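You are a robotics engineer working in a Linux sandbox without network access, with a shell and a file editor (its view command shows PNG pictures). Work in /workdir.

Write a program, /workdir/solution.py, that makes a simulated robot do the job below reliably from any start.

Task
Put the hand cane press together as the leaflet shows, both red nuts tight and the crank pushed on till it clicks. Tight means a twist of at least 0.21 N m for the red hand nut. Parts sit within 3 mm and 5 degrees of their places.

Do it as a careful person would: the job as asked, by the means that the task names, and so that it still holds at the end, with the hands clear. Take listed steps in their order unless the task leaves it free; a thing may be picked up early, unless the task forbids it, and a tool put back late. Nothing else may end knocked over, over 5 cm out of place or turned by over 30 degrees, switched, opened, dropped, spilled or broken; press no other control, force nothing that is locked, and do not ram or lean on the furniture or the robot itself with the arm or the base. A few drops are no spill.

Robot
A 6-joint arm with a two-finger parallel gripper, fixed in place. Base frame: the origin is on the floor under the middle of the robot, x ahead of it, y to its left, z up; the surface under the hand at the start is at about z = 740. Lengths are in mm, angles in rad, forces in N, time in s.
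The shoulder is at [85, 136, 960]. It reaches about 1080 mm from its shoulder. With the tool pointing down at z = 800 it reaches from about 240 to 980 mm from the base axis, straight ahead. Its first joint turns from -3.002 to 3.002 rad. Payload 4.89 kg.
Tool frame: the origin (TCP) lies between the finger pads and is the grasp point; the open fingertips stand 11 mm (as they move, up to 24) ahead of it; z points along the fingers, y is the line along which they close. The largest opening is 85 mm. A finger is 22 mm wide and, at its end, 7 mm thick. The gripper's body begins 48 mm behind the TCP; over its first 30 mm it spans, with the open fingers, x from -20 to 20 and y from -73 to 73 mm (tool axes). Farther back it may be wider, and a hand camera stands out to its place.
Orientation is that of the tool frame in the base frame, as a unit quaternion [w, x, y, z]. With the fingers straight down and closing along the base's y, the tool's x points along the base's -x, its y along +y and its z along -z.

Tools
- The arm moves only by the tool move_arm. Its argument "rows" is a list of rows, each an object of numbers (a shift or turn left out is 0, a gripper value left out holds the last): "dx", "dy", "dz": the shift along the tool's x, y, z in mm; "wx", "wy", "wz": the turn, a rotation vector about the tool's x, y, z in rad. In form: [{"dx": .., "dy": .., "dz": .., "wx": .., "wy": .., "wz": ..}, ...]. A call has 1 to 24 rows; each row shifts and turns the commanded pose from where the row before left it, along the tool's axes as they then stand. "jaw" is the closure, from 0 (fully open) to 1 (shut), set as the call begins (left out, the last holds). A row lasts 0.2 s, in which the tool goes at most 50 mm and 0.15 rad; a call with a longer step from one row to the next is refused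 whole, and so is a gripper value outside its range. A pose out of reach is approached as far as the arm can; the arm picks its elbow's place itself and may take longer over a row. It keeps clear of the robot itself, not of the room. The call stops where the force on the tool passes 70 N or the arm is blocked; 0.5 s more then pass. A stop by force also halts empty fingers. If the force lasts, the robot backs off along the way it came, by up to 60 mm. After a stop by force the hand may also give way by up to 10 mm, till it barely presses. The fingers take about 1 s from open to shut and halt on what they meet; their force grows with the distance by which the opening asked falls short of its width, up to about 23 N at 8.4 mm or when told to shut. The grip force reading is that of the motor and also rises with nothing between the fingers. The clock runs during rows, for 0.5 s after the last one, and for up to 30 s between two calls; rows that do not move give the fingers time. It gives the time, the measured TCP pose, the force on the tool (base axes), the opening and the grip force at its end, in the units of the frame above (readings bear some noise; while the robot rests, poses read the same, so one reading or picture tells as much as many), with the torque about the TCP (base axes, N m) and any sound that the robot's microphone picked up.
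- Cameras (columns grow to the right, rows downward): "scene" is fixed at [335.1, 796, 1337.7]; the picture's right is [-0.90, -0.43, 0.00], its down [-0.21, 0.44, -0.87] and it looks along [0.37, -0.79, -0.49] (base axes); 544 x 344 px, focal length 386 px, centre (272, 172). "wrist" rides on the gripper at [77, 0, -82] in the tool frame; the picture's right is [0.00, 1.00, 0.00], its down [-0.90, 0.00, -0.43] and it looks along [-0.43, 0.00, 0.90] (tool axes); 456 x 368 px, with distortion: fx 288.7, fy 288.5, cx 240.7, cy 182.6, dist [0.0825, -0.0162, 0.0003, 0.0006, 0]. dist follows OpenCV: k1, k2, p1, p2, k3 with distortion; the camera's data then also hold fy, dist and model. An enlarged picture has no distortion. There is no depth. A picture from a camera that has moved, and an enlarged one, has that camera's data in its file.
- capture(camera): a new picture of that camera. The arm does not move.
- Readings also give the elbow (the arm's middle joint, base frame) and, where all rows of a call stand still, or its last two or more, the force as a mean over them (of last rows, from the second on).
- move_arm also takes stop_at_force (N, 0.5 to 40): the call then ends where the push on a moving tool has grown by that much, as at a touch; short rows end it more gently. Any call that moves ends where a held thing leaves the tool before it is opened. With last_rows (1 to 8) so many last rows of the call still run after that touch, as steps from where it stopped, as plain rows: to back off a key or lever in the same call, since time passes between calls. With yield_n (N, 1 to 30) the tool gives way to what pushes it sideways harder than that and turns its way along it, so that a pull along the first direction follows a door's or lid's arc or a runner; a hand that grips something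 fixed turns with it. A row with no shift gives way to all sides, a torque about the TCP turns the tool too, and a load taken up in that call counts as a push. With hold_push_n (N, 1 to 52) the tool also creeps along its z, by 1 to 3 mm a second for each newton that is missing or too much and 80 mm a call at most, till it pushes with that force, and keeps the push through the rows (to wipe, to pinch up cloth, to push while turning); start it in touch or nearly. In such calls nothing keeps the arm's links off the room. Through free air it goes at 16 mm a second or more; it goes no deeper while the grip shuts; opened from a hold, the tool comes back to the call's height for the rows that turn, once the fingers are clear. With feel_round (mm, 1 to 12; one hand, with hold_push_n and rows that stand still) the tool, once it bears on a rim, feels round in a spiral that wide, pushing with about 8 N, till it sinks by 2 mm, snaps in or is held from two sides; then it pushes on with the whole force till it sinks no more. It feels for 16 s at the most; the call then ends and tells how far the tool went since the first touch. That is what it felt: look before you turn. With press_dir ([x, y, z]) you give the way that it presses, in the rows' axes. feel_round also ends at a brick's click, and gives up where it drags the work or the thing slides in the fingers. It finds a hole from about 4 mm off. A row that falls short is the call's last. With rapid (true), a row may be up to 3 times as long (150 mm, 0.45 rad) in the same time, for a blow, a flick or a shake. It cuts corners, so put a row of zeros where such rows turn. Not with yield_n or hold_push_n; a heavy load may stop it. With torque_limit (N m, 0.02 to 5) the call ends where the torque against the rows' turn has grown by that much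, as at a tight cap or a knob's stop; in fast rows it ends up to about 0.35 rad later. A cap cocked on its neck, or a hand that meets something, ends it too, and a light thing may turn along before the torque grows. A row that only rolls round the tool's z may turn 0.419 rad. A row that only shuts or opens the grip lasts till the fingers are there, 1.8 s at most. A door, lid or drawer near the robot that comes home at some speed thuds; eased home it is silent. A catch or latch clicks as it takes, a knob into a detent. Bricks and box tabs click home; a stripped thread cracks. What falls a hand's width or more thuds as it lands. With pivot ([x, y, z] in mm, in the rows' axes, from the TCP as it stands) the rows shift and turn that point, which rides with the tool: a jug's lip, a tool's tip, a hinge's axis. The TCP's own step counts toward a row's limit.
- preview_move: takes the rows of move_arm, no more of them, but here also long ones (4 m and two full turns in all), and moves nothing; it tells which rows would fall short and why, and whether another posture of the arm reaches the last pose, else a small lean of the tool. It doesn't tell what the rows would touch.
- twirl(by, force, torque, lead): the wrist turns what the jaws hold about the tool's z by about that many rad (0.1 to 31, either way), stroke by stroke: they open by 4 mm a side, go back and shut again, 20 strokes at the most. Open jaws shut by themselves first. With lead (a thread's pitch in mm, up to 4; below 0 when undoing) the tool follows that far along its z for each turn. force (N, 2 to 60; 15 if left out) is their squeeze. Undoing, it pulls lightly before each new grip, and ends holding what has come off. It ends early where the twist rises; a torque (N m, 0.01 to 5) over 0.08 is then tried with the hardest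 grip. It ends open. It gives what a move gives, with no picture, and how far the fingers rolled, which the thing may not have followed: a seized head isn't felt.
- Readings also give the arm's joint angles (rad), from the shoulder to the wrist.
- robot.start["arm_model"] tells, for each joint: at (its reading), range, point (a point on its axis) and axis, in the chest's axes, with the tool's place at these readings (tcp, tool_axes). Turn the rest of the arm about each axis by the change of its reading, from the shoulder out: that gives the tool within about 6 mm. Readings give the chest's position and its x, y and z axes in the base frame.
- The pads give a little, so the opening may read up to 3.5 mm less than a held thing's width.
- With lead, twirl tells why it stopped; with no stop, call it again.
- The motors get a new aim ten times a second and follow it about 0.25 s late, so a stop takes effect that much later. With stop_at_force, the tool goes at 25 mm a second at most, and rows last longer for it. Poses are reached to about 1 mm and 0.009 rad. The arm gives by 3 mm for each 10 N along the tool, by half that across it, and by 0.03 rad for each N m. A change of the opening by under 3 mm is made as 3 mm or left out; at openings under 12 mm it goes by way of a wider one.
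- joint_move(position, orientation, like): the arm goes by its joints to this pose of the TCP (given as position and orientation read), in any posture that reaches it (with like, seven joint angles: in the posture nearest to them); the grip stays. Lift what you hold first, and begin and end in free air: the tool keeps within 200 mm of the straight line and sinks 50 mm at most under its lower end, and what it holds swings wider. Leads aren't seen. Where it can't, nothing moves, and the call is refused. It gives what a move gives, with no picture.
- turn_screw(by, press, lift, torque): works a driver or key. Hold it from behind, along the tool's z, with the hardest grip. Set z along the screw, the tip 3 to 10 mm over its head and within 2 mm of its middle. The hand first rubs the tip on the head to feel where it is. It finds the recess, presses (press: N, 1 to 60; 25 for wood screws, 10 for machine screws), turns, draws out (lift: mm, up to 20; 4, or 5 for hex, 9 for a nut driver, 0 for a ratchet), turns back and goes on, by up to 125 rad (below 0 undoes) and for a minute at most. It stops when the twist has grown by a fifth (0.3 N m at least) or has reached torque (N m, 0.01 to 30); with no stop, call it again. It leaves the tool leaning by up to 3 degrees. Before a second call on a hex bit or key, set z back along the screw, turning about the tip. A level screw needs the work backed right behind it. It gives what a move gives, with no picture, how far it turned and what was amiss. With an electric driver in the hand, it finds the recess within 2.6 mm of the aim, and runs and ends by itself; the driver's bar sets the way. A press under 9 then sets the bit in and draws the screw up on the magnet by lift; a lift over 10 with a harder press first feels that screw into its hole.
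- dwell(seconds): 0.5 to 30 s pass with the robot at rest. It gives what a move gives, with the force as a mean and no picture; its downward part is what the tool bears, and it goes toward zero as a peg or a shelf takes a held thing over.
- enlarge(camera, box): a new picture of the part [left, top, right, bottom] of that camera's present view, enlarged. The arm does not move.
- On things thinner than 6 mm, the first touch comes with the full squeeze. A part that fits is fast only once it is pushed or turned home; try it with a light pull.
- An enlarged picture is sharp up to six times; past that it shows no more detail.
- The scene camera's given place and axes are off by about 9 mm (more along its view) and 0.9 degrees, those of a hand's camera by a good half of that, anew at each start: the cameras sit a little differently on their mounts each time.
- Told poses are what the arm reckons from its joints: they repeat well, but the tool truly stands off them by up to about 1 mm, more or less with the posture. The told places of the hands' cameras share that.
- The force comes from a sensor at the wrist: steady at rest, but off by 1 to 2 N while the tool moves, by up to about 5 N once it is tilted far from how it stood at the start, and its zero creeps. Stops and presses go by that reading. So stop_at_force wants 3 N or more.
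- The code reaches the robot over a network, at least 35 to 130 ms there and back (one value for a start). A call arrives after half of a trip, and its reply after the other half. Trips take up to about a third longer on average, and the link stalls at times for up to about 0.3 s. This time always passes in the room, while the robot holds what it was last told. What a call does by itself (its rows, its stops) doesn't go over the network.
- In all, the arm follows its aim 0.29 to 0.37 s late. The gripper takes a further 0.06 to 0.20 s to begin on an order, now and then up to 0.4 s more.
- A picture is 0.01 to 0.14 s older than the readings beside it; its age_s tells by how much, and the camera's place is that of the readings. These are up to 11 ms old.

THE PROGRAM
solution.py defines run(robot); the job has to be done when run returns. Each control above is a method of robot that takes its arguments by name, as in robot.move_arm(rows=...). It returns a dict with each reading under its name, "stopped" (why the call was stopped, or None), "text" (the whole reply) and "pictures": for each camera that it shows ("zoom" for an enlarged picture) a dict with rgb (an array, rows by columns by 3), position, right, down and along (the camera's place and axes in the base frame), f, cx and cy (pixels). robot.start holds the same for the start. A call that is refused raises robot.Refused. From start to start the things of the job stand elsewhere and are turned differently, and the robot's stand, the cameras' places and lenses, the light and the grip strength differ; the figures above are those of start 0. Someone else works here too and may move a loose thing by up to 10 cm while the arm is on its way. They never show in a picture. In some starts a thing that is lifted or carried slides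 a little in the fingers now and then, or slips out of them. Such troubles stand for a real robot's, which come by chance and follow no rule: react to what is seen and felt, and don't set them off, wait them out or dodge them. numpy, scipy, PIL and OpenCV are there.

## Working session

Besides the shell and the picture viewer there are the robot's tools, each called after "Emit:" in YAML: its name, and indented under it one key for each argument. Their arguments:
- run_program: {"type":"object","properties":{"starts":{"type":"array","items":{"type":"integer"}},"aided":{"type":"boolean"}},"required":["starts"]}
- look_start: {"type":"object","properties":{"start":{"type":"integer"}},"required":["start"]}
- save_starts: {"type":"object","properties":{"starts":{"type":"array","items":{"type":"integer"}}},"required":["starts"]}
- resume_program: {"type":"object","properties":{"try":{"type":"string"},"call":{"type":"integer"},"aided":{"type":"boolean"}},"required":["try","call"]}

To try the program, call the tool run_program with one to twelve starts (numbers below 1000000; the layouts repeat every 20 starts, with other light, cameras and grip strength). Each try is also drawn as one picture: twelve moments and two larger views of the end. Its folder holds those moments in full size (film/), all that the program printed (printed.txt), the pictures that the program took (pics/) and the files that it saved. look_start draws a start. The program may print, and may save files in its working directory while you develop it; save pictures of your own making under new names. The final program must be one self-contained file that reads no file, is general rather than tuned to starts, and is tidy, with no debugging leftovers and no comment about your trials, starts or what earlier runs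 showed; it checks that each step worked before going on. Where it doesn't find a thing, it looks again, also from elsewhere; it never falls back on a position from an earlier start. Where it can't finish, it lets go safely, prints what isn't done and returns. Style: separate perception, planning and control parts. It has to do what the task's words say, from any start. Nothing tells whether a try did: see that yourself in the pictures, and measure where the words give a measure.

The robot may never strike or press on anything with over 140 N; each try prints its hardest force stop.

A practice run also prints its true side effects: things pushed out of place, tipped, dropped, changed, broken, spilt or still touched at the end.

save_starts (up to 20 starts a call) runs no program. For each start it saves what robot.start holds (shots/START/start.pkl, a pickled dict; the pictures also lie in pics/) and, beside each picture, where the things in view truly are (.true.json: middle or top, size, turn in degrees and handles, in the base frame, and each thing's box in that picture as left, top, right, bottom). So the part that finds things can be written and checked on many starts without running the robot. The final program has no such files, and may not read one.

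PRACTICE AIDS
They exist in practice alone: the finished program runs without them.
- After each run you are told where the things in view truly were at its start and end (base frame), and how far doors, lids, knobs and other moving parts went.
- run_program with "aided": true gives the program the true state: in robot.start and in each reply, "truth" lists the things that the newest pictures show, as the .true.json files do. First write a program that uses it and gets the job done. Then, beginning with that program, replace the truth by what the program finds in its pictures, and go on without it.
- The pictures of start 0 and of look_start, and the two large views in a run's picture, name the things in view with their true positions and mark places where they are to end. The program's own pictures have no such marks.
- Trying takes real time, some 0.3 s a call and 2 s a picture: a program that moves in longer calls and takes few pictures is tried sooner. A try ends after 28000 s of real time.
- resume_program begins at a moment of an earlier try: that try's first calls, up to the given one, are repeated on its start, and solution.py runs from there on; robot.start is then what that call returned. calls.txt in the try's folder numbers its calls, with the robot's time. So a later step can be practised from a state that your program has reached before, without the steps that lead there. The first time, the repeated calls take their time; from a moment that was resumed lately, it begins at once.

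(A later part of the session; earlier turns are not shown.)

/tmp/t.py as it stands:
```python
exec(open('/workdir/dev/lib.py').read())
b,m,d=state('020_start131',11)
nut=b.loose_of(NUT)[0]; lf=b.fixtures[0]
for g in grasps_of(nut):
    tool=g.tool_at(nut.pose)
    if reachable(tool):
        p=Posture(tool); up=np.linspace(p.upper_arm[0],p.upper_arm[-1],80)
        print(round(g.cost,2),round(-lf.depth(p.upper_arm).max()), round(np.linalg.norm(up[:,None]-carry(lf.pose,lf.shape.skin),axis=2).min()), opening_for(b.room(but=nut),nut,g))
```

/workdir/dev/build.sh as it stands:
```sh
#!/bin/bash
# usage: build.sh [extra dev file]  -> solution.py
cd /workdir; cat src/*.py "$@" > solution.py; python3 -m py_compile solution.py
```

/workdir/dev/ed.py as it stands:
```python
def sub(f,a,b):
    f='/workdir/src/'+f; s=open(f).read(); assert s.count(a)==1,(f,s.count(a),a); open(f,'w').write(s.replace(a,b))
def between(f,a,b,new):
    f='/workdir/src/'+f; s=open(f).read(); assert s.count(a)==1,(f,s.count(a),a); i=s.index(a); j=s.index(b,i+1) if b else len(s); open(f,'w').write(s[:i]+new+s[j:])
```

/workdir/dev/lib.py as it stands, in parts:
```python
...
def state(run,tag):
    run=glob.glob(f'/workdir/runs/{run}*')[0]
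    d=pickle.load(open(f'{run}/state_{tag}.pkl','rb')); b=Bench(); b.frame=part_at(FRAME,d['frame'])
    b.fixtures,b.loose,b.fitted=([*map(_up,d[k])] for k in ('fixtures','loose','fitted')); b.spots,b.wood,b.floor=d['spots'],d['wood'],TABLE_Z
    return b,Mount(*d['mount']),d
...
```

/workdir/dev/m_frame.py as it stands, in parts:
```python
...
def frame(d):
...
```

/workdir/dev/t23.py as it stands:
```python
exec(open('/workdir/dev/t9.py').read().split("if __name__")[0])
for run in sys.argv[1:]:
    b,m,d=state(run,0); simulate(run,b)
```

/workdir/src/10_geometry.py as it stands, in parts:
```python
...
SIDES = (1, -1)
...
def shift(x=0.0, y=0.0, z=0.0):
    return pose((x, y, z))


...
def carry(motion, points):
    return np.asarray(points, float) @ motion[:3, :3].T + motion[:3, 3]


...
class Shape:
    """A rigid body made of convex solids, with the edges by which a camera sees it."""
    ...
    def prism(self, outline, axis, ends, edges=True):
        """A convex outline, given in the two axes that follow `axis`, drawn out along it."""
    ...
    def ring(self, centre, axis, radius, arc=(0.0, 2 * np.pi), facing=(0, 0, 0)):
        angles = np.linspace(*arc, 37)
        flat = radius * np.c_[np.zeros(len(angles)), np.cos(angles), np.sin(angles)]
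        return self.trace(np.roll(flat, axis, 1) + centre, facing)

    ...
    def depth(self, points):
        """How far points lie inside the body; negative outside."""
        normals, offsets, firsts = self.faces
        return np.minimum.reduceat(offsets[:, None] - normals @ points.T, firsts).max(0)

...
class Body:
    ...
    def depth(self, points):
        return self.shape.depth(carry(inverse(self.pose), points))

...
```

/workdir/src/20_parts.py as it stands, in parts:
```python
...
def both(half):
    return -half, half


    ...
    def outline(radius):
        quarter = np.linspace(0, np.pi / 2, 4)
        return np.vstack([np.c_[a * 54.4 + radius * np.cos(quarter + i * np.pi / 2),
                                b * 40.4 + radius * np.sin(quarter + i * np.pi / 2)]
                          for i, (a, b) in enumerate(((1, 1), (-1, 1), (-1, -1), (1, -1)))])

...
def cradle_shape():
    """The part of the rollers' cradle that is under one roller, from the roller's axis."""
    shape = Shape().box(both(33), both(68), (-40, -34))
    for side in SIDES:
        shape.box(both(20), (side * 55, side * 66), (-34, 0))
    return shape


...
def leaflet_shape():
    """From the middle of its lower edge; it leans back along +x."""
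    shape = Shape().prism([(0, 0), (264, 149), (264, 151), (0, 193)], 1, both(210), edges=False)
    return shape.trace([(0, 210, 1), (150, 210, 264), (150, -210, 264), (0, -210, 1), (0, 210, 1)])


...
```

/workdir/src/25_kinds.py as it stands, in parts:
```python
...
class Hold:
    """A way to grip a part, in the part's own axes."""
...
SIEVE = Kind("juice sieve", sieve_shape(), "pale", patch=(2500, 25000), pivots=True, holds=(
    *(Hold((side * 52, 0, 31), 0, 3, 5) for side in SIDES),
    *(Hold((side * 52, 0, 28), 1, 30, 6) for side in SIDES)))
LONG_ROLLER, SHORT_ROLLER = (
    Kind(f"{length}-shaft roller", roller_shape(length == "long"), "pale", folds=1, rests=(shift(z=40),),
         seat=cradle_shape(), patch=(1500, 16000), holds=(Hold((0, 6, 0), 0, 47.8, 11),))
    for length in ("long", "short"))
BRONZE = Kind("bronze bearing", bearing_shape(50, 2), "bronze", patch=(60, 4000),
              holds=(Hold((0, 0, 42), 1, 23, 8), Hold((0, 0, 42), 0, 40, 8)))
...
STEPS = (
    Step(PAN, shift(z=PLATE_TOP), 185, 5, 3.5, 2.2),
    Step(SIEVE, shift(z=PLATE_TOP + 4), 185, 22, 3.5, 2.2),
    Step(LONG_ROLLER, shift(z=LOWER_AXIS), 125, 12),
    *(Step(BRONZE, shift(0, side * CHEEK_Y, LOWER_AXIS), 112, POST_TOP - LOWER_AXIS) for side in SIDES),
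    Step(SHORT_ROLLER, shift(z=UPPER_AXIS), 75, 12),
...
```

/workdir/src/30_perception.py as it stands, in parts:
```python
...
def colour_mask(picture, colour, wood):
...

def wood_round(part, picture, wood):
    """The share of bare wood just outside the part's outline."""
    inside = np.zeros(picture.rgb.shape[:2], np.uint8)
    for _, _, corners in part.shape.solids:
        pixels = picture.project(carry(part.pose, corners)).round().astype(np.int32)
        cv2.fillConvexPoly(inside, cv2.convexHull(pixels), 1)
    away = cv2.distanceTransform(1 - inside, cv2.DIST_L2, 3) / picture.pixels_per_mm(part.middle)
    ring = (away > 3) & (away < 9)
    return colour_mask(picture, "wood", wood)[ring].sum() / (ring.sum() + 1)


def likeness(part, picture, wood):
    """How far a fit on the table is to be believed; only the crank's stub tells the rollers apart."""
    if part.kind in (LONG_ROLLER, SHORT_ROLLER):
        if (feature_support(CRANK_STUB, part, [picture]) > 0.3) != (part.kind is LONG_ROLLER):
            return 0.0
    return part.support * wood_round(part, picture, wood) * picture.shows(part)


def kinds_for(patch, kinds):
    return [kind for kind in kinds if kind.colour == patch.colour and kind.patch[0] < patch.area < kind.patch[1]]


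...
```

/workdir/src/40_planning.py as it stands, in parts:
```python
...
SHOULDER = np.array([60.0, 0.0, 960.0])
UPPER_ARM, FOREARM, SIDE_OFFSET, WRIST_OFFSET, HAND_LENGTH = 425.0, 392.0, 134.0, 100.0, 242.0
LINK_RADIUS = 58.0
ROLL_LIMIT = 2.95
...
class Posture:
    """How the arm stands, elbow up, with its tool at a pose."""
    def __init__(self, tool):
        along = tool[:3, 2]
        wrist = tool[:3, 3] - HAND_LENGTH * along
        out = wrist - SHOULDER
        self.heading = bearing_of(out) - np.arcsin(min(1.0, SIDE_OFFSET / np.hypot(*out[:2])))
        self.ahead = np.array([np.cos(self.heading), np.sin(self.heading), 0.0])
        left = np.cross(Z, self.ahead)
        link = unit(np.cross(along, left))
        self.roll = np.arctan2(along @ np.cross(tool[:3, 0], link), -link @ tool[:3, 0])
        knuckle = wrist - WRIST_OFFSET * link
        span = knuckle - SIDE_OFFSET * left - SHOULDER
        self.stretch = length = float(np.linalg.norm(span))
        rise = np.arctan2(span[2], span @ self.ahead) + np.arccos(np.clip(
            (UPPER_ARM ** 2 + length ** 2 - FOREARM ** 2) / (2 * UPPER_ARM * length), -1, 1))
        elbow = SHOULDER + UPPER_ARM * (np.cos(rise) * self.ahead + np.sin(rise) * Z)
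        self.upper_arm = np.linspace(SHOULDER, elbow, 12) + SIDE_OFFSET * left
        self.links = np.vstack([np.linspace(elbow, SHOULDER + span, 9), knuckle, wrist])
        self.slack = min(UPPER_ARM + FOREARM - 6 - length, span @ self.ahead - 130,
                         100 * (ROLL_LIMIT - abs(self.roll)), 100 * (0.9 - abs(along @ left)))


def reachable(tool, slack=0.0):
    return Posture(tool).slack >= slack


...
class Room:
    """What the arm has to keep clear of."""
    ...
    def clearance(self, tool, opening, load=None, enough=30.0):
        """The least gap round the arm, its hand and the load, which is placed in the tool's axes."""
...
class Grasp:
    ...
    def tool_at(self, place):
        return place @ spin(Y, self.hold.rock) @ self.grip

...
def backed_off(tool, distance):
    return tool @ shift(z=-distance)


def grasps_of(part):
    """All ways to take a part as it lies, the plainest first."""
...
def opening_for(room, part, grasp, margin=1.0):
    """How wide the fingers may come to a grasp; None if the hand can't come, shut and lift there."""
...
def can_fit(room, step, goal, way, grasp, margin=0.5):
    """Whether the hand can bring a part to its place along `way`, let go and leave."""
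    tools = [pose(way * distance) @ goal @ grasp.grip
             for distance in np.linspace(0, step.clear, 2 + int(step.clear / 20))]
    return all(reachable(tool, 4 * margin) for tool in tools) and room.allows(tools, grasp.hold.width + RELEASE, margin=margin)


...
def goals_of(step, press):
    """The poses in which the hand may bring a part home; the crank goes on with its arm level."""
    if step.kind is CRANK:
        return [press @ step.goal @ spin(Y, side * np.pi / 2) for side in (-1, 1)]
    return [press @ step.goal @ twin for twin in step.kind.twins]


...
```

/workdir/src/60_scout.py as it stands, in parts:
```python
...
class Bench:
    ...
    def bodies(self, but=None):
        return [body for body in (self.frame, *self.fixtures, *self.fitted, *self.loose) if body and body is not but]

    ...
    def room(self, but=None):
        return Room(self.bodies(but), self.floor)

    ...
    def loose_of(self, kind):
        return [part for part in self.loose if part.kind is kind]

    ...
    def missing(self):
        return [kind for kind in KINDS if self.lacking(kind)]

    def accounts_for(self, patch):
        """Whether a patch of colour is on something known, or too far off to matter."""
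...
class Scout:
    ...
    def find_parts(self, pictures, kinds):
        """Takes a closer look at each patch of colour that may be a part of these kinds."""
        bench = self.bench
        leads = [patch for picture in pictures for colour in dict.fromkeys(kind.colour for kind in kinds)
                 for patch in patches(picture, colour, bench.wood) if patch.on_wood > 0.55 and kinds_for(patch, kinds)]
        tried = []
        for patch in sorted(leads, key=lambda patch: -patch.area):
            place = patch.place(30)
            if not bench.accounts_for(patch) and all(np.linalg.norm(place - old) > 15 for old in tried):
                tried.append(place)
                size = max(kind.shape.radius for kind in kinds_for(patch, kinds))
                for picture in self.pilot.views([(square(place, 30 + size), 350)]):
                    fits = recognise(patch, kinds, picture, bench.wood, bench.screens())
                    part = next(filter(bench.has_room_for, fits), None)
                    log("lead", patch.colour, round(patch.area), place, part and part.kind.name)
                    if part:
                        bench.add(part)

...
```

```bash
cd /workdir && cat > /tmp/e.py <<'E'
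exec(open('/workdir/dev/ed.py').read())
sub('20_parts.py','''    shape = Shape().prism([(0, 0), (264, 149), (264, 151), (0, 193)], 1, both(210), edges=False)
''','''    ridge = [(263 + np.cos(angle), 150 + np.sin(angle)) for angle in np.linspace(-1.0, 1.4, 8)]
    shape = Shape().prism([(0, 0), *ridge, (0, 193)], 1, both(210), edges=False)
''')
sub('40_planning.py','np.linspace(SHOULDER, elbow, 12)','np.linspace(SHOULDER, elbow, 24)')
sub('40_planning.py','LINK_RADIUS = 58.0','LINK_RADIUS = 53.0')
E
python3 /tmp/e.py; python3 dev/t23.py 020_start131; python3 /tmp/t.py | awk '$2>48'; cat > /tmp/t2.py <<'E'
exec(open('/workdir/dev/lib.py').read())
for tag,k in ((2,LONG_ROLLER),(5,SHORT_ROLLER),(1,SIEVE)):
  b,m,d=state('020_start131',tag)
  nut=b.loose_of(k)[0]; lf=b.fixtures[0]
  for g in grasps_of(nut)[:14]:
    tool=g.tool_at(nut.pose)
    if reachable(tool):
        p=Posture(tool); up=np.linspace(p.upper_arm[0],p.upper_arm[-1],80)
        print(k.name,round(g.cost,2),round(-lf.depth(p.upper_arm).max()), round(np.linalg.norm(up[:,None]-carry(lf.pose,lf.shape.skin),axis=2).min()), opening_for(b.room(but=nut),nut,g))
E
python3 /tmp/t2.py; grep -A7 "== long" runs/020_start131/log.txt
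```

```text
020_start131 4.1 jupa 0.30, jusi 0.26, loro FAIL, brbe 0.00, brbe DET(0.70,481,606)0.28, shro 0.01, nybe 0.00, nybe 0.00, fegu 0.00, tobr 0.00, renu 0.00, renu 0.52, hacr 0.14 swing12 pushTrue set0.47
0.52 58 58 53.7
0.66 49 49 None
0.66 53 53 None
0.66 49 49 None
0.66 63 63 45.7
0.66 53 53 None
0.8 51 51 None
0.8 59 60 45.7
0.8 51 51 None
long-shaft roller 0.15 30 30 None
long-shaft roller 0.15 30 30 None
long-shaft roller 0.23 41 40 None
long-shaft roller 0.23 41 40 None
long-shaft roller 0.34 48 48 None
long-shaft roller 0.34 48 48 None
short-shaft roller 0.01 114 115 69.8
short-shaft roller 0.01 114 115 69.8
short-shaft roller 0.09 118 119 69.8
short-shaft roller 0.09 110 110 69.8
short-shaft roller 0.09 110 110 69.8
short-shaft roller 0.09 118 119 69.8
short-shaft roller 0.18 120 122 69.8
short-shaft roller 0.18 105 105 69.8
short-shaft roller 0.18 105 105 69.8
short-shaft roller 0.18 120 122 69.8
short-shaft roller 0.29 122 123 69.8
short-shaft roller 0.29 96 96 69.8
short-shaft roller 0.29 96 96 69.8
short-shaft roller 0.29 122 123 69.8
juice sieve 0.26 124 126 25.0
juice sieve 0.26 124 126 25.0
juice sieve 0.26 171 173 25.0
juice sieve 0.26 171 173 25.0
juice sieve 0.35 123 124 25.0
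juice sieve 0.35 126 127 25.0
juice sieve 0.35 126 127 25.0
juice sieve 0.35 123 124 25.0
juice sieve 0.35 170 172 25.0
juice sieve 0.35 173 173 25.0
juice sieve 0.35 173 173 25.0
juice sieve 0.35 170 172 25.0
juice sieve 0.43 120 122 25.0
juice sieve 0.43 126 127 25.0
152 == long-shaft roller
154 grasp Hold(centre=(0, 6, 0), closing=0, width=47.8, depth=11, rock=0.0, roll=0.0) 0.23 69.80
157 seen 0.66 [-0.3 0.2 -0.4 | -0.0 0.0 0.1]
161 gripped 47.60 [1.0 -0.4 -3.6 | 0.1 0.5 0.4] [-2.1 0.9 -0.8] 35.10
162 lifted [-0.7 0.0 -7.3] (-0.01 -0.10 0.03)
163 load 0.65 [0.3 -0.7 0.2 | 0.0 0.1 0.1]
166 load 0.61 [0.4 -0.7 0.1 | 0.1 0.0 0.1]
166 press 0.67 [-0.0 0.5 0.1 | 0.0 -0.0 0.0]
```

```bash
cd /workdir && cat > /tmp/t2.py <<'E'
exec(open('/workdir/dev/lib.py').read())
b,m,d=state('020_start131',2); k=LONG_ROLLER; st=STEPS[2]
part=b.loose_of(k)[0]; lf=b.fixtures[0]
k=replace(k,holds=tuple(Hold((0,y,0),0,47.8,11,roll=r) for y in (6,-20,30) for r in (0,0.17,-0.17,0.3,-0.3))); part.kind=k
room=b.room(but=part)
for g in grasps_of(part):
    tool=g.tool_at(part.pose)
    if reachable(tool):
        p=Posture(tool); D=-lf.depth(p.upper_arm).max()
        if D>50 and g.grip[0,1]>0: print(g.hold.centre,g.hold.roll,round(g.cost,2),round(D), opening_for(room,part,g), round(Room(room.bodies[:1]+room.bodies[2:]).clearance(tool,60),1), [can_fit(room,st,goal,Z,g) for goal in goals_of(st,b.frame.pose)])
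E
python3 /tmp/t2.py | head -50
```

```text
(0, 6, 0) 0.17 0.23 74 None 3.2 [True]
(0, -20, 0) 0.17 0.24 82 None 2.0 [False]
(0, -20, 0) 0 0.25 51 None 4.9 [False]
(0, 6, 0) 0.17 0.32 79 None 3.2 [False]
(0, 6, 0) 0.17 0.32 68 None 3.4 [True]
(0, -20, 0) 0.17 0.33 86 None 2.2 [False]
(0, -20, 0) 0.17 0.33 77 None 2.5 [False]
(0, 30, 0) 0.17 0.35 66 None 4.5 [False]
(0, -20, 0) 0 0.35 56 61.8 5.2 [False]
(0, 6, 0) 0.3 0.36 94 None -1.1 [False]
(0, -20, 0) 0.3 0.37 100 None -1.1 [False]
(0, 6, 0) 0.17 0.4 82 None 3.2 [False]
(0, 6, 0) 0.17 0.4 60 None 3.6 [False]
(0, -20, 0) 0.17 0.42 88 None 2.2 [False]
(0, -20, 0) 0.17 0.42 70 None 2.7 [False]
(0, 30, 0) 0.17 0.44 71 None 4.5 [True]
(0, 30, 0) 0.17 0.44 58 None 4.5 [False]
(0, 6, 0) 0.3 0.45 97 None -1.5 [False]
(0, 6, 0) 0.3 0.45 90 None -1.5 [True]
(0, -20, 0) 0.3 0.46 103 None -1.6 [False]
(0, -20, 0) 0.3 0.46 97 None -1.5 [False]
(0, 6, 0) 0 0.46 52 None 5.5 [False]
(0, -20, 0) 0 0.47 59 69.8 4.2 [False]
(0, 30, 0) 0.3 0.48 87 None -1.0 [False]
(0, 6, 0) 0.17 0.51 84 None 3.4 [False]
(0, -20, 0) 0.17 0.52 89 None 2.2 [False]
(0, -20, 0) 0.17 0.52 59 None 2.7 [False]
(0, 30, 0) 0.17 0.52 75 None 4.5 [True]
(0, 6, 0) 0.3 0.53 99 None -2.0 [False]
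(0, 6, 0) 0.3 0.53 85 None -2.0 [False]
(0, -20, 0) 0.3 0.55 104 None -2.1 [False]
(0, -20, 0) 0.3 0.55 92 None -2.0 [False]
(0, 30, 0) 0.3 0.57 91 None -1.5 [False]
(0, 30, 0) 0.3 0.57 83 None -1.1 [False]
(0, 6, 0) 0 0.58 53 None 5.6 [False]
(0, -20, 0) 0 0.59 59 69.8 4.3 [False]
(0, 30, 0) 0.17 0.63 78 None 4.5 [False]
(0, 6, 0) 0.17 0.63 82 None 2.8 [False]
(0, 6, 0) 0.3 0.64 98 None -2.5 [False]
(0, 6, 0) 0.3 0.64 75 None -2.5 [False]
(0, -20, 0) 0.17 0.64 88 None 2.1 [False]
(0, -20, 0) 0.3 0.65 103 None -2.1 [False]
(0, -20, 0) 0.3 0.65 84 None -2.5 [False]
(0, 30, 0) 0.3 0.65 93 None -2.0 [True]
(0, 30, 0) 0.3 0.65 77 None -1.3 [False]
(0, -20, 0) 0 0.73 54 None -0.0 [False]
(0, 30, 0) 0.17 0.75 77 None 2.9 [False]
(0, 6, 0) 0.17 0.75 78 None 1.3 [False]
(0, 30, 0) 0.3 0.76 93 None -2.5 [False]
(0, 30, 0) 0.3 0.76 66 None -1.2 [False]
```

```bash
cd /workdir && cat > /tmp/t2.py <<'E'
exec(open('/workdir/dev/lib.py').read())
b,m,d=state('020_start131',2); k=LONG_ROLLER; st=STEPS[2]
part=b.loose_of(k)[0]; lf=b.fixtures[0]
k=replace(k,holds=tuple(Hold((0,y,0),0,47.8,11,roll=r) for y in (6,) for r in (0,0.09,0.17))); part.kind=k
room=b.room(but=part)
for g in grasps_of(part):
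    tool=g.tool_at(part.pose)
    if reachable(tool):
        p=Posture(tool); D=-lf.depth(p.upper_arm).max()
        if D>45 and g.grip[0,1]>0 and g.cost<0.5: 
            print(g.hold.centre,g.hold.roll,round(g.cost,2),round(D), opening_for(room,part,g), [can_fit(room,st,goal,Z,g) for goal in goals_of(st,b.frame.pose)], round(p.slack,1), round(Posture(shift(z=35)@tool).slack,1), round(Posture(backed_off(tool,60)).slack,1))
            print('    ',[[round(room.clearance(backed_off(tool,dd),op),1) for dd in (0,15,30,45,60)] for op in (48,56,62,70)])
E
python3 /tmp/t2.py | head -50
```

```text
(0, 6, 0) 0.09 0.15 55 55.8 [True] 19.9 16.4 18.1
     [[1.3, np.float64(7.4), np.float64(12.3), np.float64(16.9), np.float64(21.0)], [np.float64(2.1), np.float64(7.4), np.float64(12.3), np.float64(16.9), np.float64(21.0)], [np.float64(2.1), np.float64(7.4), np.float64(12.3), np.float64(16.9), np.float64(21.0)], [np.float64(2.1), np.float64(7.4), np.float64(12.3), np.float64(16.9), np.float64(21.0)]]
(0, 6, 0) 0.17 0.23 74 None [True] 39.0 35.8 42.3
     [[-0.8, 13.2, 21.7, 22.0, 27.9], [1.2, 14.1, 17.8, 21.8, 28.1], [4.2, 14.8, 15.0, 18.8, 25.1], [6.1, 10.8, 11.7, 18.1, 26.7]]
(0, 6, 0) 0.09 0.24 62 69.8 [False] 26.4 23.0 26.3
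     [[1.2, np.float64(14.8), np.float64(20.4), 24.6, 30.0], [2.4, np.float64(14.8), 19.3, 23.7, 30.0], [5.1, np.float64(14.8), 16.3, 20.7, 27.7], [np.float64(8.9), 11.3, 15.6, 21.7, 30.0]]
(0, 6, 0) 0.09 0.24 46 None [True] 12.8 9.1 8.9
     [[np.float64(-6.8), np.float64(-2.4), np.float64(1.5), np.float64(5.0), np.float64(7.9)], [np.float64(-6.8), np.float64(-2.4), np.float64(1.5), np.float64(5.0), np.float64(7.9)], [np.float64(-6.8), np.float64(-2.4), np.float64(1.5), np.float64(5.0), np.float64(7.9)], [np.float64(-6.8), np.float64(-2.4), np.float64(1.5), np.float64(5.0), np.float64(7.9)]]
(0, 6, 0) 0.17 0.32 79 None [False] 45.3 42.2 50.5
     [[-0.6, 12.9, 21.7, 22.0, 25.8], [1.3, 13.8, 17.8, 21.4, 27.2], [4.2, 14.7, 15.0, 18.8, 25.1], [5.4, 10.8, 11.0, 16.8, 24.6]]
(0, 6, 0) 0.17 0.32 68 None [True] 32.0 28.7 33.2
     [[-0.6, 12.9, 21.7, 22.0, 26.0], [1.7, 13.8, 17.8, 21.5, 26.5], [4.2, 14.8, 15.0, 18.8, 25.1], [5.4, 10.8, 11.2, 16.9, 24.8]]
(0, 6, 0) 0.09 0.32 67 69.8 [False] 32.2 29.0 33.8
     [[1.1, 13.8, 22.3, 23.3, 28.6], [2.4, 15.3, 18.8, 23.7, 30.0], [5.1, 15.3, 16.3, 20.7, 27.0], [9.1, 11.3, 14.8, 20.3, 27.8]]
(0, 6, 0) 0 0.34 48 None [True] 17.3 14.1 14.9
     [[np.float64(-4.8), np.float64(0.2), np.float64(4.8), np.float64(9.0), np.float64(12.8)], [np.float64(-4.8), np.float64(0.2), np.float64(4.8), np.float64(9.0), np.float64(12.8)], [np.float64(-4.8), np.float64(0.2), np.float64(4.8), np.float64(9.0), np.float64(12.8)], [np.float64(-4.8), np.float64(0.2), np.float64(4.8), np.float64(9.0), np.float64(12.8)]]
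(0, 6, 0) 0.17 0.4 82 None [False] 50.7 47.9 57.6
     [[-0.7, 11.7, 21.7, 22.0, 25.8], [1.3, 13.2, 17.7, 20.0, 25.1], [4.2, 14.3, 15.0, 18.8, 25.1], [4.9, 10.8, 11.0, 15.2, 22.4]]
(0, 6, 0) 0.17 0.4 60 None [False] 24.2 20.7 23.1
     [[-0.7, np.float64(12.5), np.float64(17.7), 22.0, 25.8], [2.0, np.float64(12.5), np.float64(17.7), 19.6, 25.7], [4.6, np.float64(12.5), 15.0, 18.8, 24.0], [4.3, 10.8, 11.0, 16.0, 23.2]]
(0, 6, 0) 0.09 0.43 70 None [False] 38.2 35.4 41.6
     [[0.8, 12.6, 22.3, 23.3, 27.7], [2.4, 13.5, 18.3, 22.5, 27.5], [5.1, 14.9, 16.3, 20.7, 27.0], [8.4, 11.3, 13.8, 18.6, 25.3]]
(0, 6, 0) 0 0.46 52 None [False] 23.9 21.3 23.5
     [[np.float64(-0.7), np.float64(4.9), np.float64(10.2), np.float64(15.2), np.float64(19.8)], [np.float64(-0.7), np.float64(4.9), np.float64(10.2), np.float64(15.2), np.float64(19.8)], [np.float64(-0.7), np.float64(4.9), np.float64(10.2), np.float64(15.2), np.float64(19.8)], [np.float64(-0.7), np.float64(4.9), np.float64(10.2), np.float64(15.2), np.float64(19.8)]]
```

```bash
cd /workdir && cat > /tmp/e.py <<'E'
exec(open('/workdir/dev/ed.py').read())
sub('25_kinds.py','''         seat=cradle_shape(), patch=(1500, 16000), holds=(Hold((0, 6, 0), 0, 47.8, 11),))
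''','''         seat=cradle_shape(), patch=(1500, 16000),
         holds=(Hold((0, 6, 0), 0, 47.8, 11), *(Hold((0, 6, 0), 0, 47.8, 7, roll=0.15 * side) for side in SIDES)))
''')
E
python3 /tmp/e.py; python3 dev/t23.py 020_start131; sed -i 's/^k=replace.*$//' /tmp/t2.py; python3 /tmp/t2.py | sed 's/np.float64//g' | head; python3 dev/t9.py
```

```text
020_start131 3.9 jupa 0.30, jusi 0.26, loro 0.21, brbe 0.00, brbe DET(0.70,481,606)0.28, shro 0.01, nybe 0.00, nybe 0.00, fegu 0.00, tobr 0.00, renu 0.00, renu 0.52, hacr 0.14 swing12 pushTrue set0.47
(0, 6, 0) 0.15 0.21 72 69.8 [True] 34.6 31.1 36.3
     [[3.7, 17.8, 21.9, 26.3, 30.0], [5.0, 17.9, 18.4, 22.3, 28.8], [5.9, 14.9, 15.4, 21.2, 29.1], [8.9, 11.2, 15.3, 21.6, 28.5]]
(0, 6, 0) 0.15 0.3 77 69.8 [False] 41.1 37.7 44.6
     [[3.3, 17.4, 21.9, 25.0, 30.0], [4.7, 17.9, 18.3, 22.3, 28.6], [5.7, 14.9, 15.4, 19.6, 27.6], [8.5, 10.9, 15.3, 21.6, 28.5]]
(0, 6, 0) 0.15 0.3 65 69.8 [True] 27.4 23.8 27.0
     [[3.8, 17.5, 21.9, 24.7, 29.8], [4.7, (17.9), 18.4, 22.3, 28.7], [6.2, 14.9, 15.4, 20.0, 27.5], [9.2, 11.0, 15.3, 21.5, 26.6]]
(0, 6, 0) 0.0 0.34 48 None [True] 17.3 14.1 14.9
     [[(-4.8), (0.2), (4.8), (9.0), (12.8)], [(-4.8), (0.2), (4.8), (9.0), (12.8)], [(-4.8), (0.2), (4.8), (9.0), (12.8)], [(-4.8), (0.2), (4.8), (9.0), (12.8)]]
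(0, 6, 0) 0.15 0.38 81 69.8 [False] 46.7 43.6 51.9
     [[2.8, 16.2, 21.9, 23.6, 28.8], [4.4, 17.8, 18.3, 22.3, 28.6], [5.5, 14.9, 15.4, 19.3, 25.8], [8.4, 10.9, 15.2, 20.4, 27.8]]
0 1.4 jupa 0.30, jusi 0.26, loro 0.06, brbe 0.00, brbe 0.00, shro 0.01, nybe 0.00, nybe 0.00, fegu 1.11/56, tobr 0.00, renu 0.00, renu 0.00, hacr 0.14 swing8 pushTrue set0.47
18 1.2 jupa 0.30, jusi 0.26, loro 0.06, brbe 0.00, brbe 0.00, shro 0.01, nybe 0.00, nybe 0.00, fegu 0.00, tobr 0.00, renu 0.00, renu 0.09/14, hacr 0.14 swing6 pushTrue set0.47
2 1.4 jupa 0.30, jusi 0.35, loro 0.06, brbe 0.00, brbe 0.00, shro 0.01, nybe 0.00, nybe 0.00, fegu 0.40, tobr 0.00, renu 0.00, renu 0.00, hacr 0.48/8 swing3 pushTrue set0.47
8 1.6 jupa 0.30, jusi 0.26, loro 0.06, brbe 0.00, brbe 0.00, shro 0.01, nybe 0.00, nybe 0.00, fegu 1.01/56, tobr 0.00, renu 0.00, renu 0.09, hacr 0.14 swing7 pushTrue set0.47
11 3.4 jupa 0.30, jusi 0.26, loro 0.21, brbe 0.00, brbe DET(0.70,482,607)0.28/14, shro 0.01, nybe 0.00, nybe 0.00, fegu 0.00, tobr 0.00, renu 0.00, renu 0.66, hacr 0.14 swing12 pushTrue set0.47
14 1.2 jupa 0.30, jusi 1.22, loro 0.06, brbe 0.00, brbe 0.17, shro 0.01, nybe 0.00, nybe 0.00, fegu 0.37/33, tobr 0.00, renu 0.00, renu 0.00, hacr 0.14 swing4 pushTrue set0.47
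15 3.7 jupa DET(0.83,901,404)0.30, jusi 0.35, loro 0.06, brbe 0.00, brbe 0.00, shro 0.01, nybe 0.00, nybe 0.00, fegu 0.09, tobr 0.00, renu 0.00, renu 0.09, hacr 0.48/8 swing3 pushTrue set0.47
```

```bash
cd /workdir && cat > /tmp/e.py <<'E'
exec(open('/workdir/dev/ed.py').read())
sub('40_planning.py','''        self.upper_arm = np.linspace(SHOULDER, elbow, 24) + SIDE_OFFSET * left
''','''        self.upper_arm = np.vstack([np.linspace(SHOULDER, elbow, 24) + SIDE_OFFSET * left,
                                    np.linspace(elbow, elbow + SIDE_OFFSET * left, 5)])
''')
sub('40_planning.py','LINK_RADIUS = 53.0','LINK_RADIUS = 54.0')
sub('30_perception.py','''def wood_round(part, picture, wood):
    """The share of bare wood just outside the part's outline."""
''','''def free_round(part, picture, wood):
    """How far the part stands free: wood just outside its outline counts in full, other colours than its own half."""
''')
sub('30_perception.py','''    return colour_mask(picture, "wood", wood)[ring].sum() / (ring.sum() + 1)
''','''    timber, own = (colour_mask(picture, colour, wood)[ring] for colour in ("wood", part.kind.colour))
    return (timber.sum() + (~own).sum()) / (2 * ring.sum() + 1)
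''')
sub('30_perception.py','part.support * wood_round(','part.support * free_round(')
sub('60_scout.py','''patch.on_wood > 0.55 and kinds_for(patch, kinds)]
        tried = []
        for patch in sorted(leads, key=lambda patch: -patch.area):
            place = patch.place(30)
            if not bench.accounts_for(patch) and all(np.linalg.norm(place - old) > 15 for old in tried):
''','''patch.on_wood > 0.25 and kinds_for(patch, kinds)]
        tried = []
        for patch in sorted(leads, key=lambda patch: (patch.on_wood < 0.55, -patch.area)):
            place = patch.place(30)
            if ((patch.on_wood >= 0.55 or kinds_for(patch, bench.missing())) and not bench.accounts_for(patch)
                    and all(np.linalg.norm(place - old) > 15 for old in tried)):
''')
E
python3 /tmp/e.py; python3 dev/t23.py 020_start131; grep -B3 -A12 "hunt" runs/020_start117/log.txt | cut -c1-200 | head -70
```

```text
020_start131 3.8 jupa 0.30, jusi 0.26, loro 0.21, brbe 0.00, brbe DET(0.70,481,606)0.28, shro 0.01, nybe 0.00, nybe 0.00, fegu 0.00, tobr 0.00, renu 0.00, renu 0.66/14, hacr 0.14 swing12 pushTrue set0.47
70 lead pale 440 [711.9 238.5 770.0] None
72 fits ((bear 0.60))
72 lead bronze 312 [647.2 -1.5 770.0] bronze bearing
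74 hunt (short-shaft roller)
76 hunt (short-shaft roller)
78 hunt (short-shaft roller)
80 hunt (short-shaft roller)
82 hunt (short-shaft roller)
84 hunt (short-shaft roller)
86 hunt (short-shaft roller)
88 hunt (short-shaft roller)
90 hunt (short-shaft roller)
92 fits ((roll 0.57))
92 lead pale 4643 [719.9 274.6 770.0] short-shaft roller
92 SAVED 0
92 == juice pan
94 grasp Hold(centre=(60.75, 0, 18), closing=0, width=1.5, depth=8, rock=0.0, roll=0.0) 0.30 23.50
99 seen 0.69 [0.2 -1.6 0.0 | 0.0 -0.0 -0.1]
103 gripped 2.90 [0.3 0.1 0.1 | 0.2 -0.0 0.1] [-1.0 0.0 1.0] 31.50
104 lifted [0.1 0.5 -1.7] (-0.11 -0.04 0.01)
105 load 0.86 [0.3 0.5 -0.3 | 0.4 -0.1 0.2]
108 load 0.74 [0.4 0.2 -0.2 | 0.9 -0.1 0.0]
108 press 0.64 [0.1 0.3 -0.0 | -0.0 -0.0 0.0]
110 press 0.79 [-0.2 0.2 0.1 | -0.0 -0.0 0.0]
```

```bash
cd /workdir && grep -A14 "STOP stopped in row . *: the held" runs/020_start116/log.txt runs/020_start126/log.txt -h | cut -c1-200
```

```text
111 STOP stopped in row 6: the held thing left the tool; the commanded pose is now the measured one
111 TROUBLE a move was stopped in row 6: the held thing left the tool; the commanded pose is now the measured one
112 LOST juice sieve [818.1 434.7 909.1]
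115 hunt (juice sieve)
117 fits ((siev 0.79))
117 lead pale 10561 [803.4 421.7 770.0] juice sieve
117 == juice sieve
119 grasp Hold(centre=(52, 0, 31), closing=0, width=3, depth=5, rock=0.0, roll=0.0) 0.26 25.00
122 seen 0.83 [0.3 -0.4 -0.7 | 0.1 -0.1 -0.0]
126 gripped 4.00 [0.4 -0.1 -0.7 | -0.1 0.2 -0.3] [1.4 -1.1 -0.5] 41.40
127 lifted [1.7 -0.3 -2.3] (0.07 0.20 0.00)
128 load 0.78 [0.0 -0.3 -0.2 | -0.2 -0.1 -0.4]
131 load 0.78 [0.1 0.1 5.6 | -2.9 0.1 -0.3]
131 press 0.66 [0.2 0.1 0.1 | -0.0 -0.0 -0.0]
135 press 0.87 [0.5 0.3 0.0 | -0.0 -0.0 0.0]
--
224 STOP stopped in row 5: the held thing left the tool; the commanded pose is now the measured one
224 TROUBLE a move was stopped in row 5: the held thing left the tool; the commanded pose is now the measured one
225 LOST short-shaft roller [741.4 262.0 892.8]
228 hunt (short-shaft roller)
230 fits ((roll 0.42))
230 lead pale 5124 [744.1 268.1 770.0] short-shaft roller
230 == short-shaft roller
232 grasp Hold(centre=(0, 6, 0), closing=0, width=47.8, depth=11, rock=0.0, roll=0.0) 0.01 69.80
234 seen 0.33 [-0.7 0.3 -0.0 | 0.0 -0.0 0.2]
234 TROUBLE the short-shaft roller isn't where it was
234 == short-shaft roller
236 hunt (short-shaft roller)
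238 fits ((roll 0.67))
238 lead pale 5173 [740.6 268.9 770.0] short-shaft roller
240 grasp Hold(centre=(0, 6, 0), closing=0, width=47.8, depth=11, rock=0.0, roll=0.0) 0.01 69.80
--
453 STOP stopped in row 7: the held thing left the tool; the commanded pose is now the measured one
453 TROUBLE a move was stopped in row 7: the held thing left the tool; the commanded pose is now the measured one
454 LOST hand crank [922.2 -151.1 804.3]
458 hunt (hand crank)
460 fits ((cran 0.67) (cran 0.30))
460 lead green 1333 [878.8 -130.8 770.0] hand crank
460 == hand crank
462 grasp Hold(centre=(56.0, -40, 0), closing=0, width=24, depth=7, rock=0.0, roll=0.0) 0.14 46.00
465 seen 0.74 [-0.4 -0.1 0.2 | 0.0 0.0 -0.1]
469 gripped 23.70 [0.1 0.5 0.3 | -0.1 0.2 -0.1] [-0.7 -0.4 0.9] 23.90
470 lifted [-1.0 0.0 -1.7] (0.01 -0.14 -0.03)
471 load 0.73 [-0.3 0.7 -0.2 | 0.0 -0.0 0.0]
473 load 0.73 [-0.3 0.7 -0.1 | 0.1 -0.0 0.1]
473 press 0.00 [0.0 0.0 0.0 | 0.0 0.0 0.0]
475 settled [0.1 -23.1 -0.1 | -0.0 -0.0 0.0] [-0.5 -0.8 -1.4]
```

```bash
cd /workdir && dev/build.sh dev/x_common.py
```

```text
(no output)
```

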